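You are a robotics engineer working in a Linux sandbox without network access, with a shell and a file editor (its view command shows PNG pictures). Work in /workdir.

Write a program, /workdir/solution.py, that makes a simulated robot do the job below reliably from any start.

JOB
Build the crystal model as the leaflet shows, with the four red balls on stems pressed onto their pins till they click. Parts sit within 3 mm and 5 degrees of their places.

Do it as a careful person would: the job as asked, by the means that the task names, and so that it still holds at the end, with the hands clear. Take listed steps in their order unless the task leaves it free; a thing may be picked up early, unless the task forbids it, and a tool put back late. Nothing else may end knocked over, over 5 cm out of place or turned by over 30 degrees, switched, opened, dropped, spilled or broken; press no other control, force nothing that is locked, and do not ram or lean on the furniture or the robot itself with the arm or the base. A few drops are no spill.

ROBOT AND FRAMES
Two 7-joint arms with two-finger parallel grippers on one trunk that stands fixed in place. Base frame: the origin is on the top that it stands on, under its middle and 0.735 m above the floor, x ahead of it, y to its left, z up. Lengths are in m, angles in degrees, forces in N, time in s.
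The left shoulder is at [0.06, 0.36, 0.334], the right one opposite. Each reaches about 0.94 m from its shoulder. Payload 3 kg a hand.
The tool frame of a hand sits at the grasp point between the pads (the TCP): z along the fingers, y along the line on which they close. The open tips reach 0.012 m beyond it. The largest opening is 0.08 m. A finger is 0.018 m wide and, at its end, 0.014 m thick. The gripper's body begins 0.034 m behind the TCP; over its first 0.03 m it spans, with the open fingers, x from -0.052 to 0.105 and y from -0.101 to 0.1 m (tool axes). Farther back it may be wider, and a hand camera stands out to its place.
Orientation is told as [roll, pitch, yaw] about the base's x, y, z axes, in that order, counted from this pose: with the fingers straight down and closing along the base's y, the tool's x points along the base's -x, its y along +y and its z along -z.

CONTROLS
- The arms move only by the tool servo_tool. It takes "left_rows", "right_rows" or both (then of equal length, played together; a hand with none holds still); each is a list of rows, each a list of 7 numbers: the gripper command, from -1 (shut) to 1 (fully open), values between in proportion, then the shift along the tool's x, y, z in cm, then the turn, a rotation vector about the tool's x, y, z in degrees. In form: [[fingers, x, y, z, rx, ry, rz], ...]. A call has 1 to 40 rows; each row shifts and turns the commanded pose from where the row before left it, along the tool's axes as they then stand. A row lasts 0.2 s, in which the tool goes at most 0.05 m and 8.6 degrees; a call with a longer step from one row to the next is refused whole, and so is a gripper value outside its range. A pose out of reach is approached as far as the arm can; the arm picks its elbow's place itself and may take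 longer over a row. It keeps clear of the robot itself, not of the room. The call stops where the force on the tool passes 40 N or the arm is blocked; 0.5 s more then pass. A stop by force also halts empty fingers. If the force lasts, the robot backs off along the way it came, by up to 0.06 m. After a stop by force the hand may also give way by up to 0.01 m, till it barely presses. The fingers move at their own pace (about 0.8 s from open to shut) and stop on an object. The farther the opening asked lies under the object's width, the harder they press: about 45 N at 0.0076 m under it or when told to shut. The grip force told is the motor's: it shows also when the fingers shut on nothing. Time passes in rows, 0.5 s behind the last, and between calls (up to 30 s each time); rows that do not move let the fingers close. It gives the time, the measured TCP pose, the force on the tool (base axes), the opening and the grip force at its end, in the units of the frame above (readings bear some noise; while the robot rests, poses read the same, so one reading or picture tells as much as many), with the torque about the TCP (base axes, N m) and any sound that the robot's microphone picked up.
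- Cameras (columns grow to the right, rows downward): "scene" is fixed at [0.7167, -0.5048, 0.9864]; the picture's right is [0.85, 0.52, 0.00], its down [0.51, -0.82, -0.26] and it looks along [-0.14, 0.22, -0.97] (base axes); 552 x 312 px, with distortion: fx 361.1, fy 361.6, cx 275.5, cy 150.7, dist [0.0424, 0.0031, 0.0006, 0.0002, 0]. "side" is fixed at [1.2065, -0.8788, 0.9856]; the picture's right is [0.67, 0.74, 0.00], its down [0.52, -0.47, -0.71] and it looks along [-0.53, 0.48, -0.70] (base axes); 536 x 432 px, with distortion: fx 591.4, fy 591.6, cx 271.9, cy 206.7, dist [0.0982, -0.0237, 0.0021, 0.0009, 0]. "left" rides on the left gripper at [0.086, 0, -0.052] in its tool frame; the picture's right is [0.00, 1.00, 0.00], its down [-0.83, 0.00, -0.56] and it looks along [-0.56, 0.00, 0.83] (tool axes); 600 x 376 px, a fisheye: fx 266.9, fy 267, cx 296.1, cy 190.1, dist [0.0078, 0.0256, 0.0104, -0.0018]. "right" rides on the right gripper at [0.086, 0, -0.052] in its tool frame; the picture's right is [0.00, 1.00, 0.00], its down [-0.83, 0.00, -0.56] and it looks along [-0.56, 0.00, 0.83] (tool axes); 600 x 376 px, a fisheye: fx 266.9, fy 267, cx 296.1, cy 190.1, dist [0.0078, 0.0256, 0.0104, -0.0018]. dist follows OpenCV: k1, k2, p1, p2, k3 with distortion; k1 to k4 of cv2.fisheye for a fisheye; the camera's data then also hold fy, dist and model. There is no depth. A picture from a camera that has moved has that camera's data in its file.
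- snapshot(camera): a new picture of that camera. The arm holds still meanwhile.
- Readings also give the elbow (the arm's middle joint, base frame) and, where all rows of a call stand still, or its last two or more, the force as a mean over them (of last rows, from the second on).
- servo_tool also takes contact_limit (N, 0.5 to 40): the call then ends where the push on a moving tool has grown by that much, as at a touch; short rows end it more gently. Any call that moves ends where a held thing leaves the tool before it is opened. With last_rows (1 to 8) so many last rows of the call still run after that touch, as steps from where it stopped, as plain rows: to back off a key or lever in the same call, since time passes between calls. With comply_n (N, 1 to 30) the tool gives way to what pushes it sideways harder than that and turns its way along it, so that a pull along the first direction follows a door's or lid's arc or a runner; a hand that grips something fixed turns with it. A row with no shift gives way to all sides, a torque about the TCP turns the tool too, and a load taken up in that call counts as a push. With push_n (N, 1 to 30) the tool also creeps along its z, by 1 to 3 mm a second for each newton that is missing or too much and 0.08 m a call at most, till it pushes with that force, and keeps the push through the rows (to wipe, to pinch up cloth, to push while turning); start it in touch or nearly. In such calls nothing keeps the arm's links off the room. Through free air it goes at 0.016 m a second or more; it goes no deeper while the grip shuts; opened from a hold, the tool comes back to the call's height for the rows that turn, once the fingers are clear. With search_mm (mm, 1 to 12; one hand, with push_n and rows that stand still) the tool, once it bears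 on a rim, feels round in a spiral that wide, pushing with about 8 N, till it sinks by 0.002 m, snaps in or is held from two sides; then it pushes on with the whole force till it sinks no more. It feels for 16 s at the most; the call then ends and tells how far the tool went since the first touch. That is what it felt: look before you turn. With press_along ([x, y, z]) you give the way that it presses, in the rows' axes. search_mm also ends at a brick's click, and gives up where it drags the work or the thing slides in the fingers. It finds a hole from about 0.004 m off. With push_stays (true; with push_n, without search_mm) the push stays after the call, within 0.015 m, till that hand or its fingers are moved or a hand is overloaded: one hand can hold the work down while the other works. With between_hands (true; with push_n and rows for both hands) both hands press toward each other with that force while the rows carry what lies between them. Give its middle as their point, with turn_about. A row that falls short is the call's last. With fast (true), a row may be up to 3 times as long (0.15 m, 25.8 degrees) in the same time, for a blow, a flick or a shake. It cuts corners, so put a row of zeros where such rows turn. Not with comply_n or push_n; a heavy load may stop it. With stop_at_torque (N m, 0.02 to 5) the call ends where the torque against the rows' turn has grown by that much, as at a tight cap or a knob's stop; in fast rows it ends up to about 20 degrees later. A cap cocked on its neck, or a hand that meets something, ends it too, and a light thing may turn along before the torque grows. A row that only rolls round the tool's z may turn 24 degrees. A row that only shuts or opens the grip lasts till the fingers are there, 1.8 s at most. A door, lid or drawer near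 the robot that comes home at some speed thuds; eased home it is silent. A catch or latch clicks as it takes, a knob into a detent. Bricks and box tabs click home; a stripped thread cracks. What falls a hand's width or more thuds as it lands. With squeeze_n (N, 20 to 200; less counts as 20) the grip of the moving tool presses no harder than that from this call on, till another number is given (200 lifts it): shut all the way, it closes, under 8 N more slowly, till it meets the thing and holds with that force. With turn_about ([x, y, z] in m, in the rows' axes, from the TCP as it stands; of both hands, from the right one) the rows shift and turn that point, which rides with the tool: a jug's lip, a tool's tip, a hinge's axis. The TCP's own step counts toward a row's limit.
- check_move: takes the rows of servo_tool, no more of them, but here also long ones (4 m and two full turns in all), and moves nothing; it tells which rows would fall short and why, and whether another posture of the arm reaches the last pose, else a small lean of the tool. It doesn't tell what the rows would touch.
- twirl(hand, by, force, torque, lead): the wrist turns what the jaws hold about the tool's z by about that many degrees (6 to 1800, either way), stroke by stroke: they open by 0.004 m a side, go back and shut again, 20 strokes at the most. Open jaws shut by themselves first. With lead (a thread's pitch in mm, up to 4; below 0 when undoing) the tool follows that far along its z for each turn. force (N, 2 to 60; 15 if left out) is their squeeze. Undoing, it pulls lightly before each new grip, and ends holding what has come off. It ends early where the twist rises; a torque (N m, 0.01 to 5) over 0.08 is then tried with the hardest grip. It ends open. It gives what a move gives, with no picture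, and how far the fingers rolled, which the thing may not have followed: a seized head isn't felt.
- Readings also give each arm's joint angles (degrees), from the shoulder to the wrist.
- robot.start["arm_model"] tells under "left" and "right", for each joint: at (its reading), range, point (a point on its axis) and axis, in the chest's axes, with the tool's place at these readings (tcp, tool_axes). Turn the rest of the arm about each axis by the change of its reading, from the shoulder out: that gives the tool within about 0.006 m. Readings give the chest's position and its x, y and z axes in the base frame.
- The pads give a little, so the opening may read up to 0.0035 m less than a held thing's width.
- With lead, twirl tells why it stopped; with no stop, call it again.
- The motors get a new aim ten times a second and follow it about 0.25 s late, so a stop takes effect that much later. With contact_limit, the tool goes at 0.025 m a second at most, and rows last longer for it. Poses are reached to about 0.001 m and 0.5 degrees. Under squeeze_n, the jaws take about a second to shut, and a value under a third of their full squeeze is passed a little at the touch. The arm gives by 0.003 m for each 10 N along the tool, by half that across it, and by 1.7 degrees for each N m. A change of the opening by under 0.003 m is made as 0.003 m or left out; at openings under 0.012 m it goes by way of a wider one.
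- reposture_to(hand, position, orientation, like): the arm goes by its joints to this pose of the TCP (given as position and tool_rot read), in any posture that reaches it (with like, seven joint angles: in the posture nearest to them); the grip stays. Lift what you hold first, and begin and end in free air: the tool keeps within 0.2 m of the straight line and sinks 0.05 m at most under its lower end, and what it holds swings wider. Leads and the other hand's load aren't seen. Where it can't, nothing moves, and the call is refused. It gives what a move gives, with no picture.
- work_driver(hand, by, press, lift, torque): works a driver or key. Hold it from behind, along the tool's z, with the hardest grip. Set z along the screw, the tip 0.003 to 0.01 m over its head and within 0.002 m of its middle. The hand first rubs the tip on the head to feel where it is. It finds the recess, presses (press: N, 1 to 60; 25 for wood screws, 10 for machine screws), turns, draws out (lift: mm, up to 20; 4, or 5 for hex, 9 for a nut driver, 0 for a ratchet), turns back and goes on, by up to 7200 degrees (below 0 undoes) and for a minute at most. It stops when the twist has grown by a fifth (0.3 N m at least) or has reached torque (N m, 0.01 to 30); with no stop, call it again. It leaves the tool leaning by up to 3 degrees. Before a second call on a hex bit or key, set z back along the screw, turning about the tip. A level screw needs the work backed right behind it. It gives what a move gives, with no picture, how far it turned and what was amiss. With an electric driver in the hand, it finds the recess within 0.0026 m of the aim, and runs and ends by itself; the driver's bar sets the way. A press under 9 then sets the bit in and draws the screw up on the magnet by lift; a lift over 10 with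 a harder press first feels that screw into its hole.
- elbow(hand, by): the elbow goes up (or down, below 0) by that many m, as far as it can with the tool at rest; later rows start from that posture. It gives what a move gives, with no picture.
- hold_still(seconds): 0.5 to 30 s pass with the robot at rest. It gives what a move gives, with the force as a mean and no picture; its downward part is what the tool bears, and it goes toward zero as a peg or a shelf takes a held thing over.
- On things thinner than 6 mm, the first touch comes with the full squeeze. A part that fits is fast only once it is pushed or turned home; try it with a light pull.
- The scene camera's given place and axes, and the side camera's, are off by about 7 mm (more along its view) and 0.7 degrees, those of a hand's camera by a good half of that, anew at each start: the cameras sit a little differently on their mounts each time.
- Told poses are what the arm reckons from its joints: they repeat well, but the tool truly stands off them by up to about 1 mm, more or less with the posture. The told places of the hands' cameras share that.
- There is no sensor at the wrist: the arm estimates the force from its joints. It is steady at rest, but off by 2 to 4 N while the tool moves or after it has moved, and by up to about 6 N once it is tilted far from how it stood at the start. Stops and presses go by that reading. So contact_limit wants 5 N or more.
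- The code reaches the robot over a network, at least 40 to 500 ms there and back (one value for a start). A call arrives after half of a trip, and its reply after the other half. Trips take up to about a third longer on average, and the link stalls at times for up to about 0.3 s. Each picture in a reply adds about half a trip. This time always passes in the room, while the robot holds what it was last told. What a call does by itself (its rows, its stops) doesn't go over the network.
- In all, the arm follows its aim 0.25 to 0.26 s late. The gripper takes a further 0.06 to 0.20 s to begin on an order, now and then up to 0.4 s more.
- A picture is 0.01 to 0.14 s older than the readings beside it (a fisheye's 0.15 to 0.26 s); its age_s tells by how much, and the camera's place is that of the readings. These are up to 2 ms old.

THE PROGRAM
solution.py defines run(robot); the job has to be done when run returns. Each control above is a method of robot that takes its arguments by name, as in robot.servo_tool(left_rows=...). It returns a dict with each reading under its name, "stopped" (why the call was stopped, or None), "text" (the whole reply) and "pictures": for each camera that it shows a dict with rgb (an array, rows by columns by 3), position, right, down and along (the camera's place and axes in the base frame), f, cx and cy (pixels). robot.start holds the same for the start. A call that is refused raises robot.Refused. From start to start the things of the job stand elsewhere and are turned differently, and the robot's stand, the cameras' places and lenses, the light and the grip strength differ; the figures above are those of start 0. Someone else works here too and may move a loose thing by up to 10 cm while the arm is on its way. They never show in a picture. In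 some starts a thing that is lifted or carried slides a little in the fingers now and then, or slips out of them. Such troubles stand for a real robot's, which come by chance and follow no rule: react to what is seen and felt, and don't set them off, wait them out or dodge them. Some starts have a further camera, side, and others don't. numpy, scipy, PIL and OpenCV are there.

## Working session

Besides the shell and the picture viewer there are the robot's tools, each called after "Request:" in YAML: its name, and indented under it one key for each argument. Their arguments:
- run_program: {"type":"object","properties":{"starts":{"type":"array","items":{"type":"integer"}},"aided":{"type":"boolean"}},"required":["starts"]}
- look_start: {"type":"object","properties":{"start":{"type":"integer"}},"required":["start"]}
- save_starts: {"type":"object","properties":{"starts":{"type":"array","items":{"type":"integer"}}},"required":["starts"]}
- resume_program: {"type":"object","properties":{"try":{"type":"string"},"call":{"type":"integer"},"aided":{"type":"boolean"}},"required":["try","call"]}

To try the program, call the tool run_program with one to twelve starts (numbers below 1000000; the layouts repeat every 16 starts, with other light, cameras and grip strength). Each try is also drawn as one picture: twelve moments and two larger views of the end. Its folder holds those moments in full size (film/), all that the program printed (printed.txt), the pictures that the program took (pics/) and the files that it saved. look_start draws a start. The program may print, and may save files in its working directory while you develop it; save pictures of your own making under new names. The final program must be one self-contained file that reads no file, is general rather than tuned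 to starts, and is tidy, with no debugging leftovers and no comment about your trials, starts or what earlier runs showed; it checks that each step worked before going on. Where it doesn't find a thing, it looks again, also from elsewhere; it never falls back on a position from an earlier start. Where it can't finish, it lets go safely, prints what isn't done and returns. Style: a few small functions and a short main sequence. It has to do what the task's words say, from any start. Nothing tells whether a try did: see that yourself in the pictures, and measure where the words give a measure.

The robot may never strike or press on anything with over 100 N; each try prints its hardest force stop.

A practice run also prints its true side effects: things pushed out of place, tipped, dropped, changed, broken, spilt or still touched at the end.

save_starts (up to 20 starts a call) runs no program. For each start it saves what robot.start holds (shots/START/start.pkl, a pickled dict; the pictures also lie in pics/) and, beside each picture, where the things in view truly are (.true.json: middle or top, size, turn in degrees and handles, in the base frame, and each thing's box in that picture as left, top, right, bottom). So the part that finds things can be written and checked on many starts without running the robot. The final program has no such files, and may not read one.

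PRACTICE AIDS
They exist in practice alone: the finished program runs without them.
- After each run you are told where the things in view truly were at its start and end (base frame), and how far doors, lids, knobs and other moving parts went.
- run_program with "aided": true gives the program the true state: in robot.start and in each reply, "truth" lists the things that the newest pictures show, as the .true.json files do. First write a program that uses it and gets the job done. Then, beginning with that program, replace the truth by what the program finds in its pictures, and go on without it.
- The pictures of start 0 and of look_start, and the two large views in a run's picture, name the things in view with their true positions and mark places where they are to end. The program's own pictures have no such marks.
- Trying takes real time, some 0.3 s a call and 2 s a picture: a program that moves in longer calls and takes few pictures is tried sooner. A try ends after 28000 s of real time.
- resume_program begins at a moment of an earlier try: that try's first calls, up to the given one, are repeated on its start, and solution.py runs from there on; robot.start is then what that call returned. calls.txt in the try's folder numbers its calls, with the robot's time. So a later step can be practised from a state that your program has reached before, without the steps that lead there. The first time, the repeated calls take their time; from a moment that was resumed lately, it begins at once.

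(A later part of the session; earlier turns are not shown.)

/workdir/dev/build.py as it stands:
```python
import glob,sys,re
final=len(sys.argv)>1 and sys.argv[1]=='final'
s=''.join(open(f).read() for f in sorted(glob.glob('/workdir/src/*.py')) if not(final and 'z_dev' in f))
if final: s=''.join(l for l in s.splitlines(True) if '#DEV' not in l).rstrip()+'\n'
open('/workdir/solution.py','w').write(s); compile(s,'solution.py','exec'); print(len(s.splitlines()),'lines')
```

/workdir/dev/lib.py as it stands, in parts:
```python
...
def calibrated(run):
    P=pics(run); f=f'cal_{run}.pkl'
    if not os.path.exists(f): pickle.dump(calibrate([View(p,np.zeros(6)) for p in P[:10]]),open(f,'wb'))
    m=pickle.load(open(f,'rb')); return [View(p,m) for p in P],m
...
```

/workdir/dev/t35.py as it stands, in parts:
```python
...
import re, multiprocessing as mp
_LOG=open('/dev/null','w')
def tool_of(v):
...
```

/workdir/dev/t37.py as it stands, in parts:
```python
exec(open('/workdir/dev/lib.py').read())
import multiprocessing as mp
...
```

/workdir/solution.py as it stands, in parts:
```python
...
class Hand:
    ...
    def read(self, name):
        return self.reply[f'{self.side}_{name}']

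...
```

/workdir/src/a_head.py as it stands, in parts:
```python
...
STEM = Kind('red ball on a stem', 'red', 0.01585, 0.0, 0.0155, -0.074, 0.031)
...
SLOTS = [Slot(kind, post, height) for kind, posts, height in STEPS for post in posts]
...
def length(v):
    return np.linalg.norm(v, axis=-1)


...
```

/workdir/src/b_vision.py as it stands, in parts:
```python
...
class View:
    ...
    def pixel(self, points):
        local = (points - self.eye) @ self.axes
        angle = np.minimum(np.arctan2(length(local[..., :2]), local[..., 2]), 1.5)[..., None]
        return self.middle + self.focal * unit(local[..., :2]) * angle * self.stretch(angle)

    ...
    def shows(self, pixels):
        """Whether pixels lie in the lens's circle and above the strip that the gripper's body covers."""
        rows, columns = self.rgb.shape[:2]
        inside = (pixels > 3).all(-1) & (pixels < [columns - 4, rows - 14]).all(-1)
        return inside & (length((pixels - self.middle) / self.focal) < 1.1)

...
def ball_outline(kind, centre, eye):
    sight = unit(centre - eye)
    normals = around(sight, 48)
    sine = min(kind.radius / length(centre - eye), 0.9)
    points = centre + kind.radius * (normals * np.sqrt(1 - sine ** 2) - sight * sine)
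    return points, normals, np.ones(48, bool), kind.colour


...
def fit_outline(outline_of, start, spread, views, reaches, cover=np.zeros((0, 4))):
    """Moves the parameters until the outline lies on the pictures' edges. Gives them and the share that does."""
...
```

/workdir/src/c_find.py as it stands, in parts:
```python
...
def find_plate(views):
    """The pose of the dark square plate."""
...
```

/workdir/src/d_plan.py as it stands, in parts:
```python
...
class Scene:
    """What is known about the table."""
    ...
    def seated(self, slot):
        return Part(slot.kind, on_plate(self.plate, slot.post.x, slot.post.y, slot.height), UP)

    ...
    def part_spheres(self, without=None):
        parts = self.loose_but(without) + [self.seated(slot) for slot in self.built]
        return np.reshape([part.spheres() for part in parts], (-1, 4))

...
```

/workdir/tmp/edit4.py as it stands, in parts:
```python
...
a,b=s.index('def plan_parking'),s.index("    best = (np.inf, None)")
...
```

```bash
cd /workdir && cp -r src old/src7 && python3 dev/build.py final && awk 'length>120{print FILENAME": "FNR": "length}' solution.py; grep -nE 'DEV|log\(|draw\(|pickle|open\(|SHARE|truth' solution.py; python3 - <<'E'
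import ast,re,collections
s=open('solution.py').read(); t=ast.parse(s)
names=[n.name for n in ast.walk(t) if isinstance(n,(ast.FunctionDef,ast.ClassDef))]+[x.id for n in t.body if isinstance(n,ast.Assign) for g in n.targets for x in ast.walk(g) if isinstance(x,ast.Name)]+[a.asname or a.name for n in t.body if isinstance(n,(ast.Import,ast.ImportFrom)) for a in n.names]
print('unused',[n for n in names if len(re.findall(r'\b%s\b'%n,s))<2])
for f in ast.walk(t):
    if isinstance(f,ast.FunctionDef):
        st={x.id for x in ast.walk(f) if isinstance(x,ast.Name) and isinstance(x.ctx,ast.Store)}|{a.arg for a in f.args.args}; ld={x.id for x in ast.walk(f) if isinstance(x,ast.Name) and isinstance(x.ctx,ast.Load)}
        if st-ld-{'_','self'}: print(f.name,st-ld)
print(max((f.end_lineno-f.lineno,f.name) for f in ast.walk(t) if isinstance(f,ast.FunctionDef)))
E
md5sum solution.py; cp solution.py old/final_a.py
```

```text
1392 lines
509:    white = np.log((lights * seen).sum(0) / (seen.sum(0) + 1e-6) + 40)
1126:def withdraw(hand):
1142:    withdraw(hand)
1148:    withdraw(hand)
1222:    withdraw(hand)
1377:    withdraw(hand)
unused []
part_outline {'_', 'seen'}
unhidden {'_', 'seen'}
(24, 'plan_grasps')
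0dc2e9251756442606ef25cf8e72a15f  solution.py
```

Request:
run_program:
  starts: [176,177,178,179,180,181,182,183,184,185,186,187]

```text
start 176: the program ran to its end; ended at 710 s after 394 calls; force stops 0; side effects: none; picture: runs/035_start176/film.png
truly, at the start (base frame, m): strontium ball middle [0.689, -0.318, 0.027], turned 2.0 degrees; spacer tube middle [0.209, -0.271, 0.044], turned 5.0 degrees; strontium ball middle [0.686, -0.246, 0.027], turned 2.0 degrees; strontium ball middle [0.761, -0.315, 0.027], turned 2.0 degrees; spacer tube middle [0.258, -0.267, 0.044], turned 5.0 degrees; strontium ball middle [0.758, -0.243, 0.027], turned 2.0 degrees; strontium ball middle [0.833, -0.312, 0.027], turned 2.0 degrees; spacer tube middle [0.356, -0.258, 0.044], turned 5.0 degrees; strontium ball middle [0.83, -0.24, 0.027], turned 2.0 degrees; strontium ball middle [0.904, -0.31, 0.027], turned 2.0 degrees; spacer tube middle [0.404, -0.254, 0.044], turned 5.0 degrees; strontium ball middle [0.902, -0.238, 0.027], turned 2.0 degrees; oxygen ball middle [0.683, -0.174, 0.022], turned 2.0 degrees; oxygen ball middle [0.755, -0.171, 0.022], turned 2.0 degrees; titanium ball middle [0.307, -0.262, 0.049], turned 5.0 degrees; oxygen stem middle [0.205, -0.191, 0.053], turned 95.0 degrees
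truly, at the end (base frame, m): strontium ball middle [0.495, -0.185, 0.041], turned 103.0 degrees; spacer tube middle [0.605, -0.295, 0.096], turned 19.0 degrees; strontium ball middle [0.605, -0.185, 0.041], turned 82.0 degrees; strontium ball middle [0.495, -0.295, 0.041], turned 14.0 degrees; spacer tube middle [0.495, -0.295, 0.096], turned 10.0 degrees; strontium ball middle [0.605, -0.295, 0.041], turned 23.0 degrees; strontium ball middle [0.496, -0.185, 0.151], turned 14.0 degrees; spacer tube middle [0.605, -0.185, 0.096], turned 16.0 degrees; strontium ball middle [0.495, -0.294, 0.151], turned 23.0 degrees; strontium ball middle [0.605, -0.185, 0.151], turned -107.0 degrees; spacer tube middle [0.494, -0.185, 0.096], turned 33.0 degrees; strontium ball middle [0.605, -0.294, 0.151], turned -93.0 degrees; oxygen ball middle [0.55, -0.239, 0.151], turned 1.0 degrees; oxygen ball middle [0.55, -0.24, 0.041], turned 18.0 degrees; titanium ball middle [0.55, -0.239, 0.096], turned 9.0 degrees; oxygen stem middle [0.55, -0.295, 0.067], turned -45.0 degrees

start 177: the program ran to its end; ended at 702 s after 397 calls; force stops 0; side effects: none; picture: runs/035_start177/film.png
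truly, at the start (base frame, m): strontium ball middle [0.687, -0.373, 0.027], turned 1.0 degrees; spacer tube middle [0.185, -0.326, 0.044], turned 9.0 degrees; strontium ball middle [0.685, -0.301, 0.027], turned 1.0 degrees; strontium ball middle [0.759, -0.371, 0.027], turned 1.0 degrees; spacer tube middle [0.234, -0.318, 0.044], turned 9.0 degrees; strontium ball middle [0.757, -0.299, 0.027], turned 1.0 degrees; strontium ball middle [0.831, -0.369, 0.027], turned 1.0 degrees; spacer tube middle [0.331, -0.303, 0.044], turned 9.0 degrees; strontium ball middle [0.829, -0.297, 0.027], turned 1.0 degrees; strontium ball middle [0.903, -0.368, 0.027], turned 1.0 degrees; spacer tube middle [0.379, -0.295, 0.044], turned 9.0 degrees; strontium ball middle [0.901, -0.296, 0.027], turned 1.0 degrees; oxygen ball middle [0.683, -0.229, 0.022], turned 1.0 degrees; oxygen ball middle [0.755, -0.227, 0.022], turned 1.0 degrees; titanium ball middle [0.282, -0.311, 0.049], turned 9.0 degrees; oxygen stem middle [0.176, -0.247, 0.053], turned 99.0 degrees
truly, at the end (base frame, m): strontium ball middle [0.606, -0.294, 0.041], turned -14.0 degrees; spacer tube middle [0.605, -0.295, 0.096], turned -8.0 degrees; strontium ball middle [0.495, -0.185, 0.041], turned 26.0 degrees; strontium ball middle [0.605, -0.184, 0.041], turned 16.0 degrees; spacer tube middle [0.496, -0.295, 0.096], turned 27.0 degrees; strontium ball middle [0.495, -0.296, 0.041], turned 12.0 degrees; strontium ball middle [0.495, -0.185, 0.151], turned 17.0 degrees; spacer tube middle [0.604, -0.185, 0.096], turned 41.0 degrees; strontium ball middle [0.495, -0.294, 0.151], turned 12.0 degrees; strontium ball middle [0.606, -0.185, 0.151], turned -89.0 degrees; spacer tube middle [0.495, -0.185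, 0.096], turned 28.0 degrees; strontium ball middle [0.605, -0.295, 0.151], turned -93.0 degrees; oxygen ball middle [0.551, -0.24, 0.151], turned -101.0 degrees; oxygen ball middle [0.55, -0.24, 0.041], turned 21.0 degrees; titanium ball middle [0.55, -0.239, 0.096], turned 72.0 degrees; oxygen stem middle [0.55, -0.295, 0.067], turned -35.0 degrees

start 178: the program ran to its end; ended at 1011 s after 464 calls; force stops 0; side effects: none; picture: runs/035_start178/film.png
truly, at the start (base frame, m): strontium ball middle [0.715, -0.335, 0.027], turned -1.0 degrees; spacer tube middle [0.187, -0.35, 0.044], turned 23.0 degrees; strontium ball middle [0.716, -0.263, 0.027], turned -1.0 degrees; strontium ball middle [0.787, -0.336, 0.027], turned -1.0 degrees; spacer tube middle [0.232, -0.331, 0.044], turned 23.0 degrees; strontium ball middle [0.788, -0.264, 0.027], turned -1.0 degrees; strontium ball middle [0.859, -0.336, 0.027], turned -1.0 degrees; spacer tube middle [0.322, -0.292, 0.044], turned 23.0 degrees; strontium ball middle [0.86, -0.264, 0.027], turned -1.0 degrees; strontium ball middle [0.931, -0.337, 0.027], turned -1.0 degrees; spacer tube middle [0.367, -0.273, 0.044], turned 23.0 degrees; strontium ball middle [0.932, -0.265, 0.027], turned -1.0 degrees; oxygen ball middle [0.717, -0.191, 0.022], turned -1.0 degrees; oxygen ball middle [0.789, -0.192, 0.022], turned -1.0 degrees; titanium ball middle [0.277, -0.311, 0.049], turned 23.0 degrees; oxygen stem middle [0.159, -0.275, 0.053], turned 113.0 degrees
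truly, at the end (base frame, m): strontium ball middle [0.495, -0.184, 0.041], turned 11.0 degrees; spacer tube middle [0.495, -0.295, 0.096], turned -73.0 degrees; strontium ball middle [0.605, -0.185, 0.041], turned 22.0 degrees; strontium ball middle [0.495, -0.295, 0.041], turned 12.0 degrees; spacer tube middle [0.605, -0.185, 0.096], turned 66.0 degrees; strontium ball middle [0.606, -0.295, 0.041], turned 6.0 degrees; strontium ball middle [0.495, -0.185, 0.151], turned -62.0 degrees; spacer tube middle [0.605, -0.295, 0.096], turned 126.0 degrees; strontium ball middle [0.495, -0.295, 0.151], turned -67.0 degrees; strontium ball middle [0.605, -0.185, 0.151], turned -122.0 degrees; spacer tube middle [0.495, -0.185, 0.096], turned 37.0 degrees; strontium ball middle [0.606, -0.295, 0.151], turned -108.0 degrees; oxygen ball middle [0.55, -0.239, 0.041], turned 30.0 degrees; oxygen ball middle [0.55, -0.24, 0.151], turned 2.0 degrees; titanium ball middle [0.549, -0.24, 0.096], turned 71.0 degrees; oxygen stem middle [0.55, -0.295, 0.067], turned -19.0 degrees
Setback: the spacer tube is not in the fingers.

start 179: the program ran to its end; ended at 727 s after 399 calls; force stops 0; side effects: none; picture: runs/035_start179/film.png
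truly, at the start (base frame, m): strontium ball middle [0.702, -0.284, 0.027], turned 2.0 degrees; spacer tube middle [0.171, -0.261, 0.044], turned -14.0 degrees; strontium ball middle [0.7, -0.212, 0.027], turned 2.0 degrees; strontium ball middle [0.774, -0.282, 0.027], turned 2.0 degrees; spacer tube middle [0.219, -0.273, 0.044], turned -14.0 degrees; strontium ball middle [0.772, -0.21, 0.027], turned 2.0 degrees; strontium ball middle [0.846, -0.279, 0.027], turned 2.0 degrees; spacer tube middle [0.314, -0.296, 0.044], turned -14.0 degrees; strontium ball middle [0.843, -0.207, 0.027], turned 2.0 degrees; strontium ball middle [0.918, -0.276, 0.027], turned 2.0 degrees; spacer tube middle [0.362, -0.307, 0.044], turned -14.0 degrees; strontium ball middle [0.915, -0.204, 0.027], turned 2.0 degrees; oxygen ball middle [0.697, -0.14, 0.022], turned 2.0 degrees; oxygen ball middle [0.769, -0.138, 0.022], turned 2.0 degrees; titanium ball middle [0.267, -0.284, 0.049], turned -14.0 degrees; oxygen stem middle [0.193, -0.184, 0.053], turned 76.0 degrees
truly, at the end (base frame, m): strontium ball middle [0.606, -0.185, 0.041], turned 10.0 degrees; spacer tube middle [0.605, -0.294, 0.096], turned 5.0 degrees; strontium ball middle [0.495, -0.185, 0.041], turned 19.0 degrees; strontium ball middle [0.496, -0.295, 0.041], turned 11.0 degrees; spacer tube middle [0.495, -0.295, 0.096], turned 3.0 degrees; strontium ball middle [0.605, -0.295, 0.041], turned 20.0 degrees; strontium ball middle [0.495, -0.184, 0.151], turned 11.0 degrees; spacer tube middle [0.605, -0.185, 0.096], turned 5.0 degrees; strontium ball middle [0.496, -0.294, 0.151], turned -69.0 degrees; strontium ball middle [0.605, -0.185, 0.151], turned -108.0 degrees; spacer tube middle [0.495, -0.184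, 0.096], turned 7.0 degrees; strontium ball middle [0.605, -0.295, 0.151], turned -113.0 degrees; oxygen ball middle [0.551, -0.24, 0.041], turned 0.0 degrees; oxygen ball middle [0.551, -0.24, 0.151], turned 0.0 degrees; titanium ball middle [0.55, -0.241, 0.096], turned -18.0 degrees; oxygen stem middle [0.55, -0.295, 0.067], turned -52.0 degrees

start 180: the program ran to its end; ended at 722 s after 400 calls; force stops 0; side effects: none; picture: runs/035_start180/film.png
truly, at the start (base frame, m): strontium ball middle [0.705, -0.329, 0.027], turned -3.0 degrees; spacer tube middle [0.204, -0.291, 0.044], turned -8.0 degrees; strontium ball middle [0.709, -0.257, 0.027], turned -3.0 degrees; strontium ball middle [0.777, -0.332, 0.027], turned -3.0 degrees; spacer tube middle [0.252, -0.298, 0.044], turned -8.0 degrees; strontium ball middle [0.781, -0.261, 0.027], turned -3.0 degrees; strontium ball middle [0.849, -0.336, 0.027], turned -3.0 degrees; spacer tube middle [0.349, -0.311, 0.044], turned -8.0 degrees; strontium ball middle [0.853, -0.264, 0.027], turned -3.0 degrees; strontium ball middle [0.921, -0.34, 0.027], turned -3.0 degrees; spacer tube middle [0.398, -0.318, 0.044], turned -8.0 degrees; strontium ball middle [0.925, -0.268, 0.027], turned -3.0 degrees; oxygen ball middle [0.713, -0.185, 0.022], turned -3.0 degrees; oxygen ball middle [0.785, -0.189, 0.022], turned -3.0 degrees; titanium ball middle [0.301, -0.305, 0.049], turned -8.0 degrees; oxygen stem middle [0.218, -0.212, 0.053], turned 82.0 degrees
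truly, at the end (base frame, m): strontium ball middle [0.495, -0.185, 0.041], turned 25.0 degrees; spacer tube middle [0.605, -0.294, 0.096], turned -3.0 degrees; strontium ball middle [0.605, -0.185, 0.041], turned 18.0 degrees; strontium ball middle [0.496, -0.295, 0.041], turned 9.0 degrees; spacer tube middle [0.496, -0.294, 0.096], turned 20.0 degrees; strontium ball middle [0.605, -0.295, 0.041], turned 20.0 degrees; strontium ball middle [0.496, -0.185, 0.151], turned 10.0 degrees; spacer tube middle [0.606, -0.185, 0.096], turned 1.0 degrees; strontium ball middle [0.496, -0.295, 0.151], turned -70.0 degrees; strontium ball middle [0.606, -0.185, 0.151], turned -95.0 degrees; spacer tube middle [0.495, -0.185, 0.096], turned 25.0 degrees; strontium ball middle [0.605, -0.295, 0.151], turned -100.0 degrees; oxygen ball middle [0.55, -0.239, 0.041], turned 13.0 degrees; oxygen ball middle [0.551, -0.24, 0.151], turned 0.0 degrees; titanium ball middle [0.55, -0.24, 0.096], turned 11.0 degrees; oxygen stem middle [0.55, -0.295, 0.067], turned -51.0 degrees

start 181: the program ran to its end; ended at 758 s after 392 calls; force stops 0; side effects: none; picture: runs/035_start181/film.png
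truly, at the start (base frame, m): strontium ball middle [0.713, -0.361, 0.027], turned -6.0 degrees; spacer tube middle [0.168, -0.361, 0.044], turned 1.0 degrees; strontium ball middle [0.721, -0.29, 0.027], turned -6.0 degrees; strontium ball middle [0.785, -0.369, 0.027], turned -6.0 degrees; spacer tube middle [0.217, -0.36, 0.044], turned 1.0 degrees; strontium ball middle [0.793, -0.297, 0.027], turned -6.0 degrees; strontium ball middle [0.856, -0.377, 0.027], turned -6.0 degrees; spacer tube middle [0.315, -0.358, 0.044], turned 1.0 degrees; strontium ball middle [0.864, -0.305, 0.027], turned -6.0 degrees; strontium ball middle [0.928, -0.384, 0.027], turned -6.0 degrees; spacer tube middle [0.364, -0.357, 0.044], turned 1.0 degrees; strontium ball middle [0.936, -0.313, 0.027], turned -6.0 degrees; oxygen ball middle [0.729, -0.218, 0.022], turned -6.0 degrees; oxygen ball middle [0.8, -0.226, 0.022], turned -6.0 degrees; titanium ball middle [0.266, -0.359, 0.049], turned 1.0 degrees; oxygen stem middle [0.17, -0.28, 0.053], turned 91.0 degrees
truly, at the end (base frame, m): strontium ball middle [0.495, -0.185, 0.041], turned 8.0 degrees; spacer tube middle [0.605, -0.296, 0.096], turned 9.0 degrees; strontium ball middle [0.605, -0.184, 0.041], turned 7.0 degrees; strontium ball middle [0.495, -0.295, 0.041], turned 9.0 degrees; spacer tube middle [0.495, -0.295, 0.096], turned 77.0 degrees; strontium ball middle [0.605, -0.295, 0.041], turned 3.0 degrees; strontium ball middle [0.495, -0.185, 0.151], turned -65.0 degrees; spacer tube middle [0.605, -0.185, 0.096], turned 13.0 degrees; strontium ball middle [0.496, -0.295, 0.151], turned -64.0 degrees; strontium ball middle [0.605, -0.185, 0.151], turned -109.0 degrees; spacer tube middle [0.495, -0.185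, 0.096], turned 26.0 degrees; strontium ball middle [0.605, -0.296, 0.151], turned -99.0 degrees; oxygen ball middle [0.55, -0.24, 0.041], turned 25.0 degrees; oxygen ball middle [0.55, -0.24, 0.151], turned 13.0 degrees; titanium ball middle [0.551, -0.24, 0.096], turned 58.0 degrees; oxygen stem middle [0.55, -0.295, 0.067], turned -50.0 degrees

start 182: the program ran to its end; ended at 751 s after 397 calls; force stops 0; side effects: none; picture: runs/035_start182/film.png
truly, at the start (base frame, m): strontium ball middle [0.699, -0.315, 0.027], turned -21.0 degrees; spacer tube middle [0.225, -0.349, 0.044], turned 28.0 degrees; strontium ball middle [0.724, -0.248, 0.027], turned -21.0 degrees; strontium ball middle [0.766, -0.341, 0.027], turned -21.0 degrees; spacer tube middle [0.269, -0.326, 0.044], turned 28.0 degrees; strontium ball middle [0.792, -0.273, 0.027], turned -21.0 degrees; strontium ball middle [0.833, -0.366, 0.027], turned -21.0 degrees; spacer tube middle [0.356, -0.281, 0.044], turned 28.0 degrees; strontium ball middle [0.859, -0.299, 0.027], turned -21.0 degrees; strontium ball middle [0.901, -0.392, 0.027], turned -21.0 degrees; spacer tube middle [0.399, -0.259, 0.044], turned 28.0 degrees; strontium ball middle [0.926, -0.324, 0.027], turned -21.0 degrees; oxygen ball middle [0.75, -0.18, 0.022], turned -21.0 degrees; oxygen ball middle [0.817, -0.206, 0.022], turned -21.0 degrees; titanium ball middle [0.312, -0.304, 0.049], turned 28.0 degrees; oxygen stem middle [0.191, -0.277, 0.053], turned 118.0 degrees
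truly, at the end (base frame, m): strontium ball middle [0.495, -0.185, 0.041], turned 2.0 degrees; spacer tube middle [0.605, -0.296, 0.096], turned 55.0 degrees; strontium ball middle [0.605, -0.184, 0.041], turned 15.0 degrees; strontium ball middle [0.495, -0.295, 0.041], turned 6.0 degrees; spacer tube middle [0.496, -0.295, 0.096], turned 34.0 degrees; strontium ball middle [0.605, -0.295, 0.041], turned 19.0 degrees; strontium ball middle [0.495, -0.184, 0.151], turned 9.0 degrees; spacer tube middle [0.605, -0.185, 0.096], turned 49.0 degrees; strontium ball middle [0.495, -0.294, 0.151], turned -86.0 degrees; strontium ball middle [0.606, -0.295, 0.151], turned -138.0 degrees; spacer tube middle [0.495, -0.185, 0.096], turned 55.0 degrees; strontium ball middle [0.605, -0.185, 0.151], turned -129.0 degrees; oxygen ball middle [0.55, -0.24, 0.041], turned -4.0 degrees; oxygen ball middle [0.55, -0.24, 0.151], turned -2.0 degrees; titanium ball middle [0.549, -0.24, 0.096], turned 31.0 degrees; oxygen stem middle [0.55, -0.295, 0.067], turned -19.0 degrees

start 183: the program ran to its end; ended at 861 s after 402 calls; force stops 0; side effects: none; picture: runs/035_start183/film.png
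truly, at the start (base frame, m): strontium ball middle [0.72, -0.294, 0.027], turned -2.0 degrees; spacer tube middle [0.168, -0.322, 0.044], turned -6.0 degrees; strontium ball middle [0.723, -0.222, 0.027], turned -2.0 degrees; strontium ball middle [0.792, -0.296, 0.027], turned -2.0 degrees; spacer tube middle [0.217, -0.326, 0.044], turned -6.0 degrees; strontium ball middle [0.795, -0.224, 0.027], turned -2.0 degrees; strontium ball middle [0.864, -0.298, 0.027], turned -2.0 degrees; spacer tube middle [0.315, -0.336, 0.044], turned -6.0 degrees; strontium ball middle [0.867, -0.226, 0.027], turned -2.0 degrees; strontium ball middle [0.936, -0.301, 0.027], turned -2.0 degrees; spacer tube middle [0.363, -0.34, 0.044], turned -6.0 degrees; strontium ball middle [0.939, -0.229, 0.027], turned -2.0 degrees; oxygen ball middle [0.725, -0.15, 0.022], turned -2.0 degrees; oxygen ball middle [0.797, -0.152, 0.022], turned -2.0 degrees; titanium ball middle [0.266, -0.331, 0.049], turned -6.0 degrees; oxygen stem middle [0.179, -0.242, 0.053], turned 84.0 degrees
truly, at the end (base frame, m): strontium ball middle [0.495, -0.184, 0.041], turned 4.0 degrees; spacer tube middle [0.605, -0.295, 0.096], turned -25.0 degrees; strontium ball middle [0.606, -0.185, 0.041], turned 16.0 degrees; strontium ball middle [0.495, -0.295, 0.041], turned 5.0 degrees; spacer tube middle [0.495, -0.295, 0.096], turned 75.0 degrees; strontium ball middle [0.606, -0.295, 0.041], turned 19.0 degrees; strontium ball middle [0.495, -0.185, 0.151], turned -65.0 degrees; spacer tube middle [0.605, -0.185, 0.096], turned 4.0 degrees; strontium ball middle [0.496, -0.295, 0.151], turned -102.0 degrees; strontium ball middle [0.605, -0.295, 0.151], turned -127.0 degrees; spacer tube middle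 [0.495, -0.185, 0.096], turned 5.0 degrees; strontium ball middle [0.606, -0.185, 0.151], turned -131.0 degrees; oxygen ball middle [0.55, -0.24, 0.041], turned 24.0 degrees; oxygen ball middle [0.551, -0.239, 0.151], turned 13.0 degrees; titanium ball middle [0.55, -0.24, 0.096], turned 59.0 degrees; oxygen stem middle [0.55, -0.295, 0.067], turned -51.0 degrees

start 184: the program ran to its end; ended at 777 s after 432 calls; force stops 0; side effects: none; picture: runs/035_start184/film.png
truly, at the start (base frame, m): strontium ball middle [0.722, -0.36, 0.027], turned 11.0 degrees; spacer tube middle [0.219, -0.245, 0.044], turned 6.0 degrees; strontium ball middle [0.708, -0.29, 0.027], turned 11.0 degrees; strontium ball middle [0.792, -0.346, 0.027], turned 11.0 degrees; spacer tube middle [0.268, -0.241, 0.044], turned 6.0 degrees; strontium ball middle [0.778, -0.276, 0.027], turned 11.0 degrees; strontium ball middle [0.863, -0.332, 0.027], turned 11.0 degrees; spacer tube middle [0.365, -0.231, 0.044], turned 6.0 degrees; strontium ball middle [0.849, -0.262, 0.027], turned 11.0 degrees; strontium ball middle [0.934, -0.318, 0.027], turned 11.0 degrees; spacer tube middle [0.414, -0.227, 0.044], turned 6.0 degrees; strontium ball middle [0.919, -0.247, 0.027], turned 11.0 degrees; oxygen ball middle [0.694, -0.219, 0.022], turned 11.0 degrees; oxygen ball middle [0.764, -0.205, 0.022], turned 11.0 degrees; titanium ball middle [0.316, -0.236, 0.049], turned 6.0 degrees; oxygen stem middle [0.214, -0.166, 0.053], turned 96.0 degrees
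truly, at the end (base frame, m): strontium ball middle [0.495, -0.185, 0.041], turned 27.0 degrees; spacer tube middle [0.605, -0.294, 0.096], turned 14.0 degrees; strontium ball middle [0.605, -0.184, 0.041], turned 20.0 degrees; strontium ball middle [0.605, -0.295, 0.041], turned 18.0 degrees; spacer tube middle [0.495, -0.295, 0.096], turned 21.0 degrees; strontium ball middle [0.496, -0.294, 0.041], turned 20.0 degrees; strontium ball middle [0.495, -0.294, 0.151], turned -65.0 degrees; spacer tube middle [0.605, -0.185, 0.096], turned 28.0 degrees; strontium ball middle [0.495, -0.185, 0.151], turned -71.0 degrees; strontium ball middle [0.605, -0.185, 0.151], turned -97.0 degrees; spacer tube middle [0.495, -0.185, 0.096], turned 46.0 degrees; strontium ball middle [0.606, -0.295, 0.151], turned -103.0 degrees; oxygen ball middle [0.55, -0.24, 0.041], turned -16.0 degrees; oxygen ball middle [0.55, -0.24, 0.151], turned 29.0 degrees; titanium ball middle [0.55, -0.24, 0.096], turned 40.0 degrees; oxygen stem middle [0.55, -0.295, 0.067], turned -16.0 degrees
Setback: the green ball is not in the fingers.

start 185: the program ran to its end; ended at 759 s after 421 calls; force stops 0; side effects: none; picture: runs/035_start185/film.png
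truly, at the start (base frame, m): strontium ball middle [0.722, -0.396, 0.027], turned 4.0 degrees; spacer tube middle [0.176, -0.263, 0.044], turned -24.0 degrees; strontium ball middle [0.717, -0.324, 0.027], turned 4.0 degrees; strontium ball middle [0.793, -0.391, 0.027], turned 4.0 degrees; spacer tube middle [0.221, -0.283, 0.044], turned -24.0 degrees; strontium ball middle [0.789, -0.32, 0.027], turned 4.0 degrees; strontium ball middle [0.865, -0.387, 0.027], turned 4.0 degrees; spacer tube middle [0.31, -0.322, 0.044], turned -24.0 degrees; strontium ball middle [0.86, -0.315, 0.027], turned 4.0 degrees; strontium ball middle [0.937, -0.382, 0.027], turned 4.0 degrees; spacer tube middle [0.355, -0.342, 0.044], turned -24.0 degrees; strontium ball middle [0.932, -0.31, 0.027], turned 4.0 degrees; oxygen ball middle [0.712, -0.253, 0.022], turned 4.0 degrees; oxygen ball middle [0.784, -0.248, 0.022], turned 4.0 degrees; titanium ball middle [0.266, -0.302, 0.049], turned -24.0 degrees; oxygen stem middle [0.211, -0.191, 0.053], turned 66.0 degrees
truly, at the end (base frame, m): strontium ball middle [0.605, -0.185, 0.041], turned 23.0 degrees; spacer tube middle [0.605, -0.294, 0.096], turned -9.0 degrees; strontium ball middle [0.495, -0.185, 0.041], turned 15.0 degrees; strontium ball middle [0.605, -0.294, 0.041], turned 21.0 degrees; spacer tube middle [0.495, -0.295, 0.096], turned -5.0 degrees; strontium ball middle [0.495, -0.294, 0.041], turned 16.0 degrees; strontium ball middle [0.496, -0.295, 0.151], turned -69.0 degrees; spacer tube middle [0.604, -0.185, 0.096], turned -12.0 degrees; strontium ball middle [0.495, -0.185, 0.151], turned -60.0 degrees; strontium ball middle [0.606, -0.185, 0.151], turned -115.0 degrees; spacer tube middle [0.495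, -0.185, 0.096], turned 3.0 degrees; strontium ball middle [0.605, -0.295, 0.151], turned -89.0 degrees; oxygen ball middle [0.55, -0.24, 0.151], turned 99.0 degrees; oxygen ball middle [0.55, -0.239, 0.041], turned 40.0 degrees; titanium ball middle [0.551, -0.24, 0.096], turned -25.0 degrees; oxygen stem middle [0.55, -0.295, 0.067], turned -55.0 degrees

start 186: the program ran to its end; ended at 861 s after 478 calls; force stops 0; side effects: none; picture: runs/035_start186/film.png
truly, at the start (base frame, m): strontium ball middle [0.7, -0.373, 0.027], turned 2.0 degrees; spacer tube middle [0.17, -0.274, 0.044], turned -25.0 degrees; strontium ball middle [0.698, -0.301, 0.027], turned 2.0 degrees; strontium ball middle [0.772, -0.37, 0.027], turned 2.0 degrees; spacer tube middle [0.214, -0.295, 0.044], turned -25.0 degrees; strontium ball middle [0.77, -0.298, 0.027], turned 2.0 degrees; strontium ball middle [0.844, -0.367, 0.027], turned 2.0 degrees; spacer tube middle [0.303, -0.336, 0.044], turned -25.0 degrees; strontium ball middle [0.842, -0.295, 0.027], turned 2.0 degrees; strontium ball middle [0.916, -0.365, 0.027], turned 2.0 degrees; spacer tube middle [0.347, -0.357, 0.044], turned -25.0 degrees; strontium ball middle [0.914, -0.293, 0.027], turned 2.0 degrees; oxygen ball middle [0.695, -0.229, 0.022], turned 2.0 degrees; oxygen ball middle [0.767, -0.226, 0.022], turned 2.0 degrees; titanium ball middle [0.258, -0.316, 0.049], turned -25.0 degrees; oxygen stem middle [0.206, -0.203, 0.053], turned 65.0 degrees
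truly, at the end (base frame, m): strontium ball middle [0.605, -0.294, 0.041], turned 18.0 degrees; spacer tube middle [0.606, -0.295, 0.096], turned -63.0 degrees; strontium ball middle [0.496, -0.185, 0.041], turned 12.0 degrees; strontium ball middle [0.605, -0.185, 0.041], turned 18.0 degrees; spacer tube middle [0.496, -0.294, 0.096], turned 34.0 degrees; strontium ball middle [0.496, -0.295, 0.041], turned 12.0 degrees; strontium ball middle [0.496, -0.185, 0.151], turned 19.0 degrees; spacer tube middle [0.605, -0.184, 0.096], turned -1.0 degrees; strontium ball middle [0.605, -0.295, 0.151], turned -28.0 degrees; strontium ball middle [0.495, -0.295, 0.151], turned -58.0 degrees; spacer tube middle [0.495, -0.185, 0.096], turned 4.0 degrees; strontium ball middle [0.606, -0.185, 0.151], turned 3.0 degrees; oxygen ball middle [0.55, -0.24, 0.151], turned -100.0 degrees; oxygen ball middle [0.55, -0.239, 0.041], turned 20.0 degrees; titanium ball middle [0.55, -0.239, 0.096], turned -23.0 degrees; oxygen stem middle [0.55, -0.295, 0.067], turned -79.0 degrees
Setback: the green ball is not in the fingers.
Setback: the green ball is not in the fingers.

start 187: the program ran to its end; ended at 743 s after 389 calls; force stops 0; side effects: none; picture: runs/035_start187/film.png
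truly, at the start (base frame, m): strontium ball middle [0.72, -0.326, 0.027], turned 8.0 degrees; spacer tube middle [0.199, -0.3, 0.044], turned 23.0 degrees; strontium ball middle [0.709, -0.255, 0.027], turned 8.0 degrees; strontium ball middle [0.791, -0.316, 0.027], turned 8.0 degrees; spacer tube middle [0.244, -0.281, 0.044], turned 23.0 degrees; strontium ball middle [0.781, -0.245, 0.027], turned 8.0 degrees; strontium ball middle [0.862, -0.306, 0.027], turned 8.0 degrees; spacer tube middle [0.334, -0.243, 0.044], turned 23.0 degrees; strontium ball middle [0.852, -0.234, 0.027], turned 8.0 degrees; strontium ball middle [0.933, -0.295, 0.027], turned 8.0 degrees; spacer tube middle [0.38, -0.224, 0.044], turned 23.0 degrees; strontium ball middle [0.923, -0.224, 0.027], turned 8.0 degrees; oxygen ball middle [0.699, -0.183, 0.022], turned 8.0 degrees; oxygen ball middle [0.77, -0.173, 0.022], turned 8.0 degrees; titanium ball middle [0.289, -0.262, 0.049], turned 23.0 degrees; oxygen stem middle [0.171, -0.225, 0.053], turned 113.0 degrees
truly, at the end (base frame, m): strontium ball middle [0.495, -0.185, 0.041], turned 20.0 degrees; spacer tube middle [0.605, -0.295, 0.096], turned 44.0 degrees; strontium ball middle [0.605, -0.185, 0.041], turned 30.0 degrees; strontium ball middle [0.606, -0.295, 0.041], turned 20.0 degrees; spacer tube middle [0.495, -0.295, 0.096], turned 46.0 degrees; strontium ball middle [0.495, -0.295, 0.041], turned 13.0 degrees; strontium ball middle [0.495, -0.295, 0.151], turned -71.0 degrees; spacer tube middle [0.605, -0.185, 0.096], turned 45.0 degrees; strontium ball middle [0.496, -0.185, 0.151], turned -61.0 degrees; strontium ball middle [0.605, -0.185, 0.151], turned -101.0 degrees; spacer tube middle [0.495, -0.185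, 0.096], turned 45.0 degrees; strontium ball middle [0.606, -0.294, 0.151], turned -107.0 degrees; oxygen ball middle [0.55, -0.239, 0.041], turned 38.0 degrees; oxygen ball middle [0.551, -0.24, 0.151], turned 24.0 degrees; titanium ball middle [0.551, -0.24, 0.096], turned 28.0 degrees; oxygen stem middle [0.55, -0.295, 0.067], turned -20.0 degrees
```

```bash
cd /workdir && md5sum solution.py old/final_a.py && ls runs/035_start176 runs/035_start176/film && ls runs/035_start176/pics | tail -4 && for s in $(seq 176 187); do echo "$s: $(tr '\n' ' ' < runs/035_start$s/printed.txt)"; done; cat dev/mont.py
```

```text
0dc2e9251756442606ef25cf8e72a15f  solution.py
0dc2e9251756442606ef25cf8e72a15f  old/final_a.py
runs/035_start176:
calls.txt
film
film.png
pics
printed.txt
solution.py

runs/035_start176/film:
00_0s.png
01_25s.png
02_77s.png
03_109s.png
04_142s.png
05_181s.png
06_245s.png
07_309s.png
08_387s.png
09_482s.png
10_594s.png
11_710s.png
430_right.json
430_right.png
436_right.json
436_right.png
176: 
177: 
178: Setback: the spacer tube is not in the fingers. 
179: 
180: 
181: 
182: 
183: 
184: Setback: the green ball is not in the fingers. 
185: 
186: Setback: the green ball is not in the fingers. Setback: the green ball is not in the fingers. 
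187: 
import sys, cv2, numpy as np
def montage(files, out, cols=2, scale=1.0, crop=None):
    ims=[]
    for f in files:
        im=cv2.imread(f) if isinstance(f,str) else f
        if crop: im=im[crop[1]:crop[3],crop[0]:crop[2]]
        im=cv2.resize(im,None,fx=scale,fy=scale,interpolation=cv2.INTER_CUBIC if scale>1 else cv2.INTER_AREA)
        if isinstance(f,str): cv2.putText(im,f.split('/')[-1][:-4],(4,14),0,0.5,(0,255,255),1)
        ims.append(im)
    H=max(i.shape[0] for i in ims); W=max(i.shape[1] for i in ims)
    ims=[cv2.copyMakeBorder(i,0,H-i.shape[0],0,W-i.shape[1],0) for i in ims]
    while len(ims)%cols: ims.append(np.zeros((H,W,3),np.uint8))
    cv2.imwrite(out,np.vstack([np.hstack(ims[r:r+cols]) for r in range(0,len(ims),cols)]))
if __name__=='__main__':
    montage(sys.argv[4:],sys.argv[1],int(sys.argv[2]),float(sys.argv[3]))
```

View /workdir/runs/035_start178/film.png

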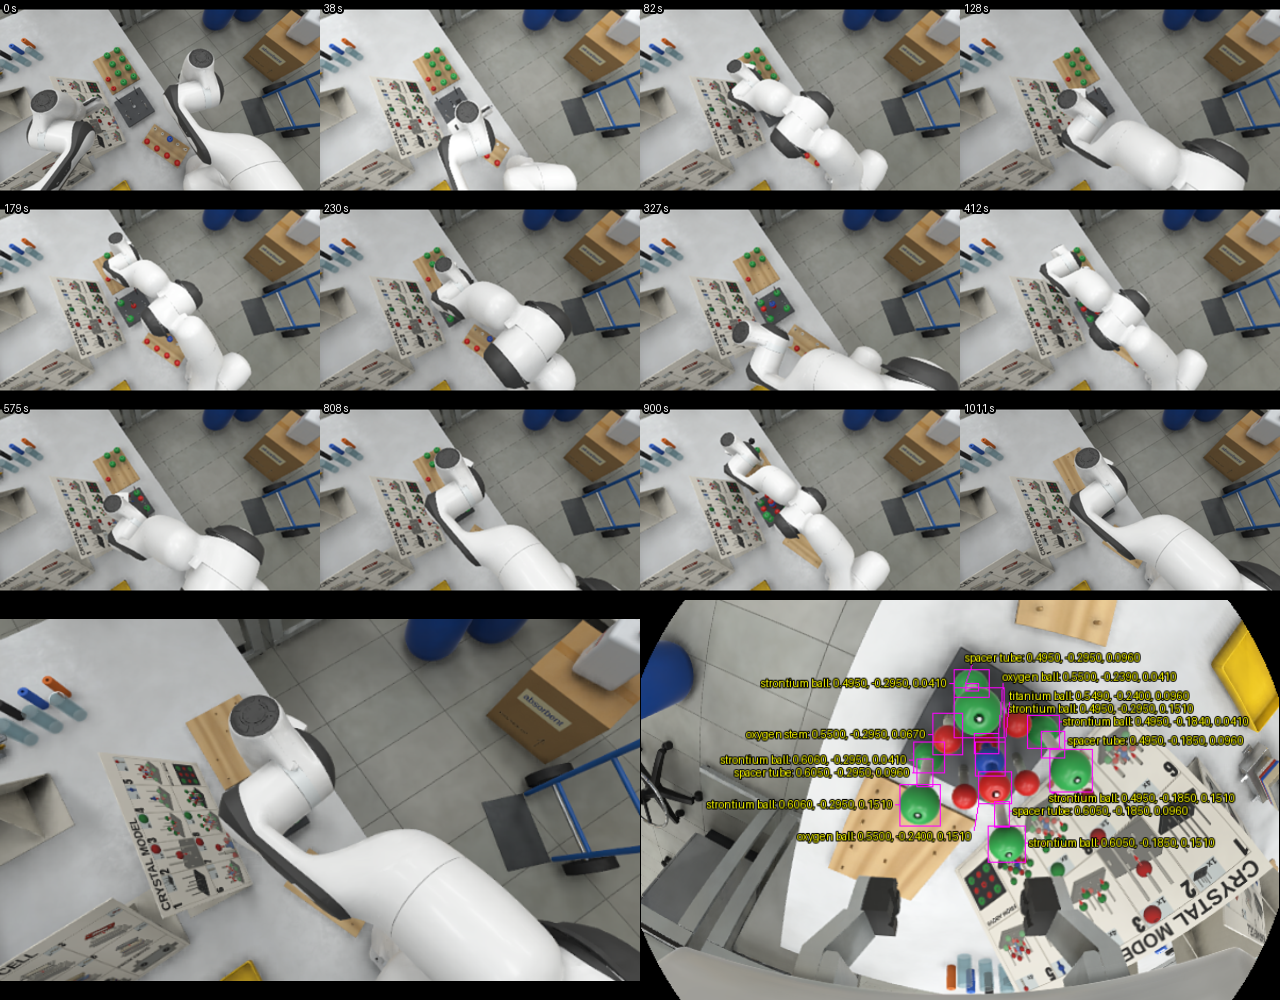

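```bash
cd /workdir && cat > dev/t40.py <<'E'
exec(open('/workdir/dev/lib.py').read())
_LOG=open('/dev/null','w')
import multiprocessing as mp
def one(s):
    views,m=calibrated(f'035_start{s}'); plate=find_plate(views[:10])
    sc=Scene(plate,None,[],np.zeros((0,3)),list(SLOTS)); out=[]
    for slot in SLOTS:
        if slot.kind is STEM:
            part=sc.seated(slot); cover=sc.part_spheres(part)
            near=[v for v in views[-25:] if length(v.eye-part.at)<0.3 and v.shows(v.pixel(part.at))]
            got,share=fit_outline(lambda x,eye:[ball_outline(STEM,x,eye)],part.at,np.full(3,0.02),near,(6,4,2),cover=cover)
            out.append(f'{np.round((got-part.at)*1000,1)} ({share:.2f})')
    return s,*out
if __name__=='__main__':
    with mp.Pool() as p:
        for r in p.map(one,range(176,188)): print(*r)
    ims=[]
    for s in range(176,188):
        im=cv2.imread(f'/workdir/runs/035_start{s}/film.png')[600:1000,780:1200].copy(); cv2.putText(im,str(s),(4,390),0,0.9,(0,0,255),2); ims.append(im)
    cv2.imwrite('/workdir/tmp/ends.png',np.vstack([np.hstack(ims[r:r+4]) for r in (0,4,8)]))
E
python3 dev/t40.py
```

```text
176 [0. 0. 0.] (0.00) [0. 0. 0.] (0.00) [0. 0. 0.] (0.00) [0. 0. 0.] (0.00)
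177 [0. 0. 0.] (0.00) [0. 0. 0.] (0.00) [0. 0. 0.] (0.00) [0. 0. 0.] (0.00)
178 [0. 0. 0.] (0.00) [0. 0. 0.] (0.00) [0. 0. 0.] (0.00) [0. 0. 0.] (0.00)
179 [0. 0. 0.] (0.00) [0. 0. 0.] (0.00) [0. 0. 0.] (0.00) [0. 0. 0.] (0.00)
180 [0. 0. 0.] (0.00) [0. 0. 0.] (0.00) [0. 0. 0.] (0.00) [0. 0. 0.] (0.00)
181 [0. 0. 0.] (0.00) [0. 0. 0.] (0.00) [0. 0. 0.] (0.00) [0. 0. 0.] (0.00)
182 [0. 0. 0.] (0.00) [0. 0. 0.] (0.00) [0. 0. 0.] (0.00) [0. 0. 0.] (0.00)
183 [0. 0. 0.] (0.00) [0. 0. 0.] (0.00) [0. 0. 0.] (0.00) [0. 0. 0.] (0.00)
184 [0. 0. 0.] (0.00) [0. 0. 0.] (0.00) [0. 0. 0.] (0.00) [0. 0. 0.] (0.00)
185 [0. 0. 0.] (0.00) [0. 0. 0.] (0.00) [0. 0. 0.] (0.00) [0. 0. 0.] (0.00)
186 [0. 0. 0.] (0.00) [0. 0. 0.] (0.00) [0. 0. 0.] (0.00) [0. 0. 0.] (0.00)
187 [0. 0. 0.] (0.00) [0. 0. 0.] (0.00) [0. 0. 0.] (0.00) [0. 0. 0.] (0.00)
```

View /workdir/tmp/ends.png

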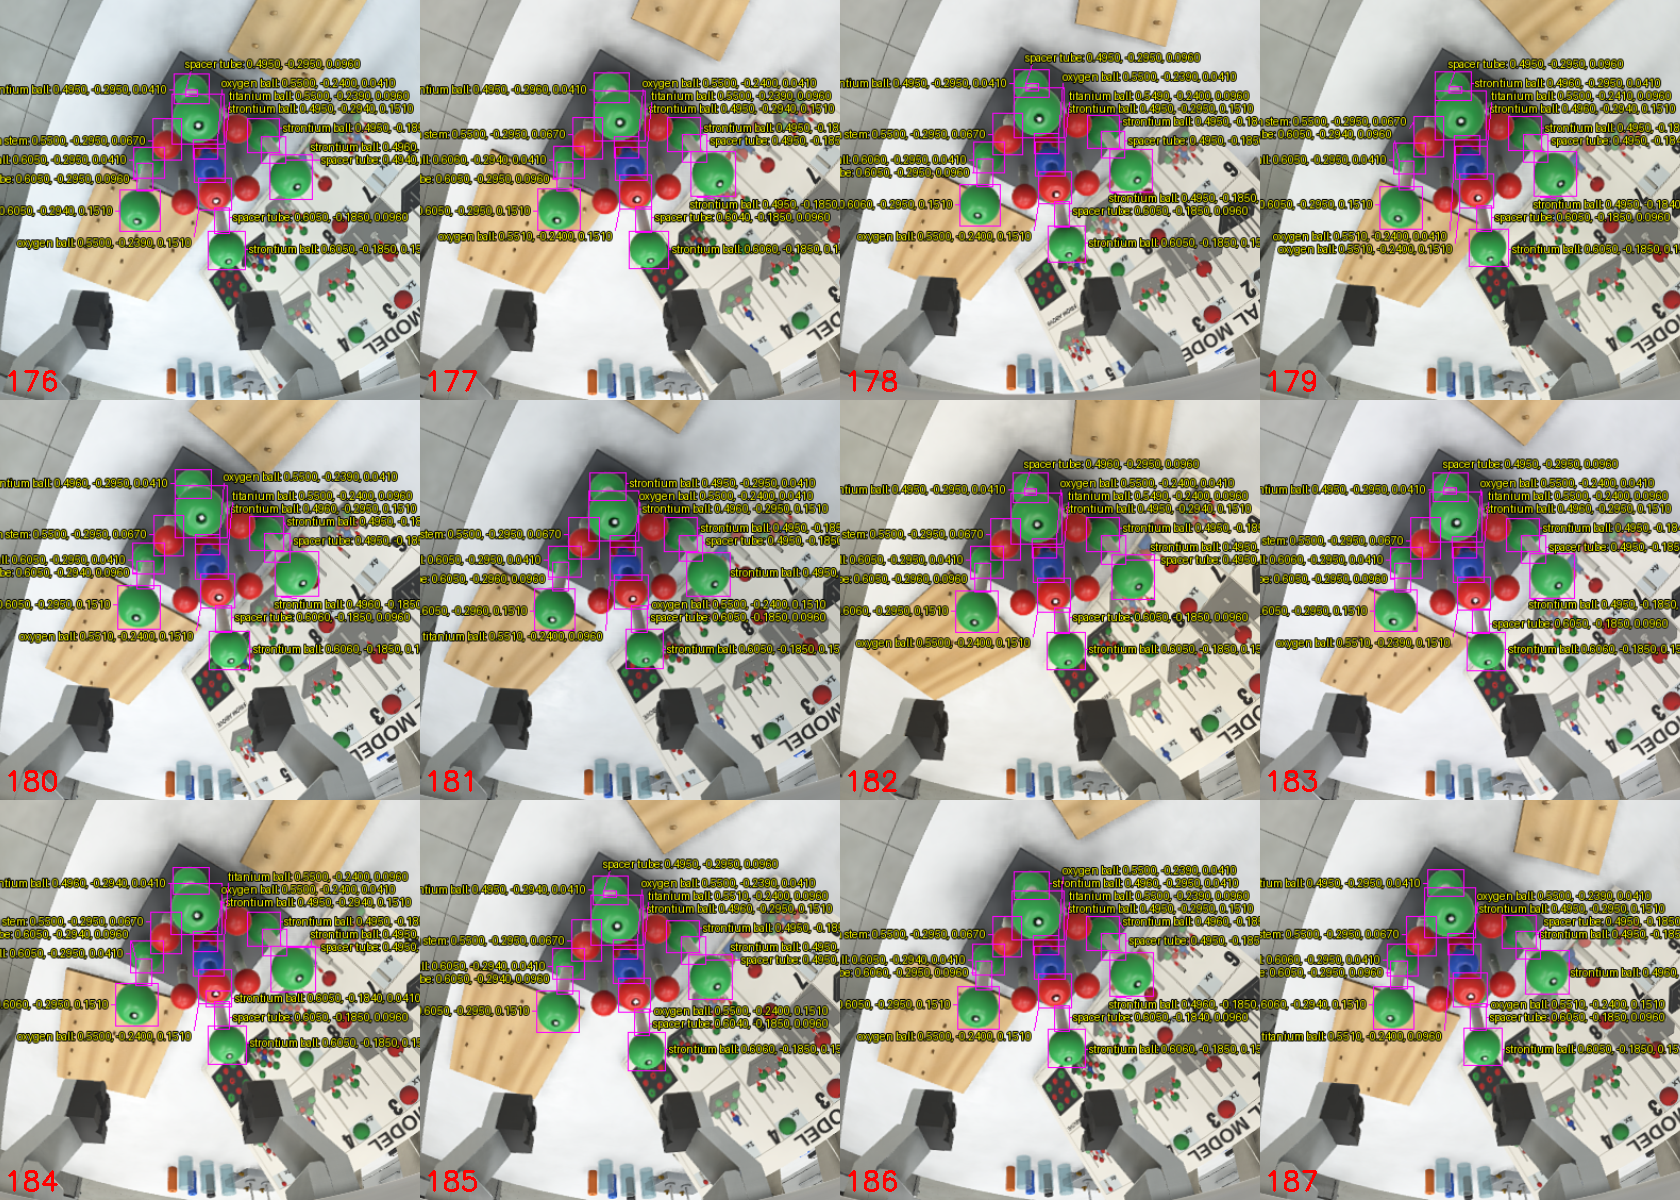

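```bash
cd /workdir && sed -i 's/cover=sc.part_spheres(part)/cover=replace(sc,built=[o for o in SLOTS if o is not slot]).part_spheres()/' dev/t40.py && python3 dev/t40.py; md5sum solution.py; grep -c . runs/035_start178/calls.txt; for s in 178 184 186; do grep -n -iE 'left the tool|thud|stopp' runs/035_start$s/calls.txt | head -3; done
```

```text
176 [ 0.  -0.2  0.2] (0.76) [-0.   0.3 -0. ] (0.93) [0.2 0.2 0.1] (0.77) [ 0.1 -0.1  0.6] (0.90)
177 [0.2 0.7 0.1] (0.88) [0.1 0.8 0.6] (0.94) [ 0.3  1.  -0.2] (0.78) [0.  0.7 0.8] (0.96)
178 [ 0.2  0.3 -0.3] (0.76) [ 0.2  0.5 -0.1] (0.90) [ 0.3  0.6 -0.6] (0.69) [ 0.1  0.4 -0.1] (0.87)
179 [0.4 0.1 0.3] (0.72) [0.3 0.3 0.5] (0.91) [0.3 0.3 0.1] (0.68) [ 0.1 -0.1  0.8] (0.85)
180 [ 0.2 -0.3  0.4] (0.66) [0.2 0.3 0.1] (0.83) [ 0.5  0.4 -0.3] (0.54) [ 0.2 -0.1  0.5] (0.86)
181 [ 0.3  0.4 -0.4] (0.78) [ 0.1  0.6 -0.2] (0.93) [ 0.3  0.4 -0.5] (0.71) [ 0.1  0.3 -0. ] (0.89)
182 [ 0.3 -0.1 -0.1] (0.79) [ 0.3  0.3 -0.1] (0.92) [ 0.5  0.2 -0.4] (0.66) [0.2 0.1 0.2] (0.95)
183 [ 0.   0.1 -0.2] (0.80) [-0.1  0.2  0. ] (0.95) [ 0.2  0.2 -0.2] (0.75) [-0. -0.  0.] (0.95)
184 [-0.3 -0.3  0.2] (0.81) [-0.4 -0.1  0.3] (0.95) [-0.1 -0.1  0.1] (0.64) [-0.3 -0.2  0.3] (0.91)
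185 [ 0.2  0.2 -0.3] (0.72) [ 0.1  0.4 -0.3] (0.91) [ 0.3  0.3 -0.4] (0.70) [ 0.   0.2 -0. ] (0.88)
186 [ 0.4 -0.1  0.3] (0.98) [0.4 0.1 0.2] (0.85) [ 0.2  0.4 -0.3] (0.73) [0.3 0.1 0.8] (0.96)
187 [ 0.2 -0.2 -0. ] (0.81) [ 0.1 -0.  -0.1] (0.90) [ 0.4 -0.1 -0.5] (0.60) [ 0.  -0.3  0. ] (0.92)
0dc2e9251756442606ef25cf8e72a15f  solution.py
464
```

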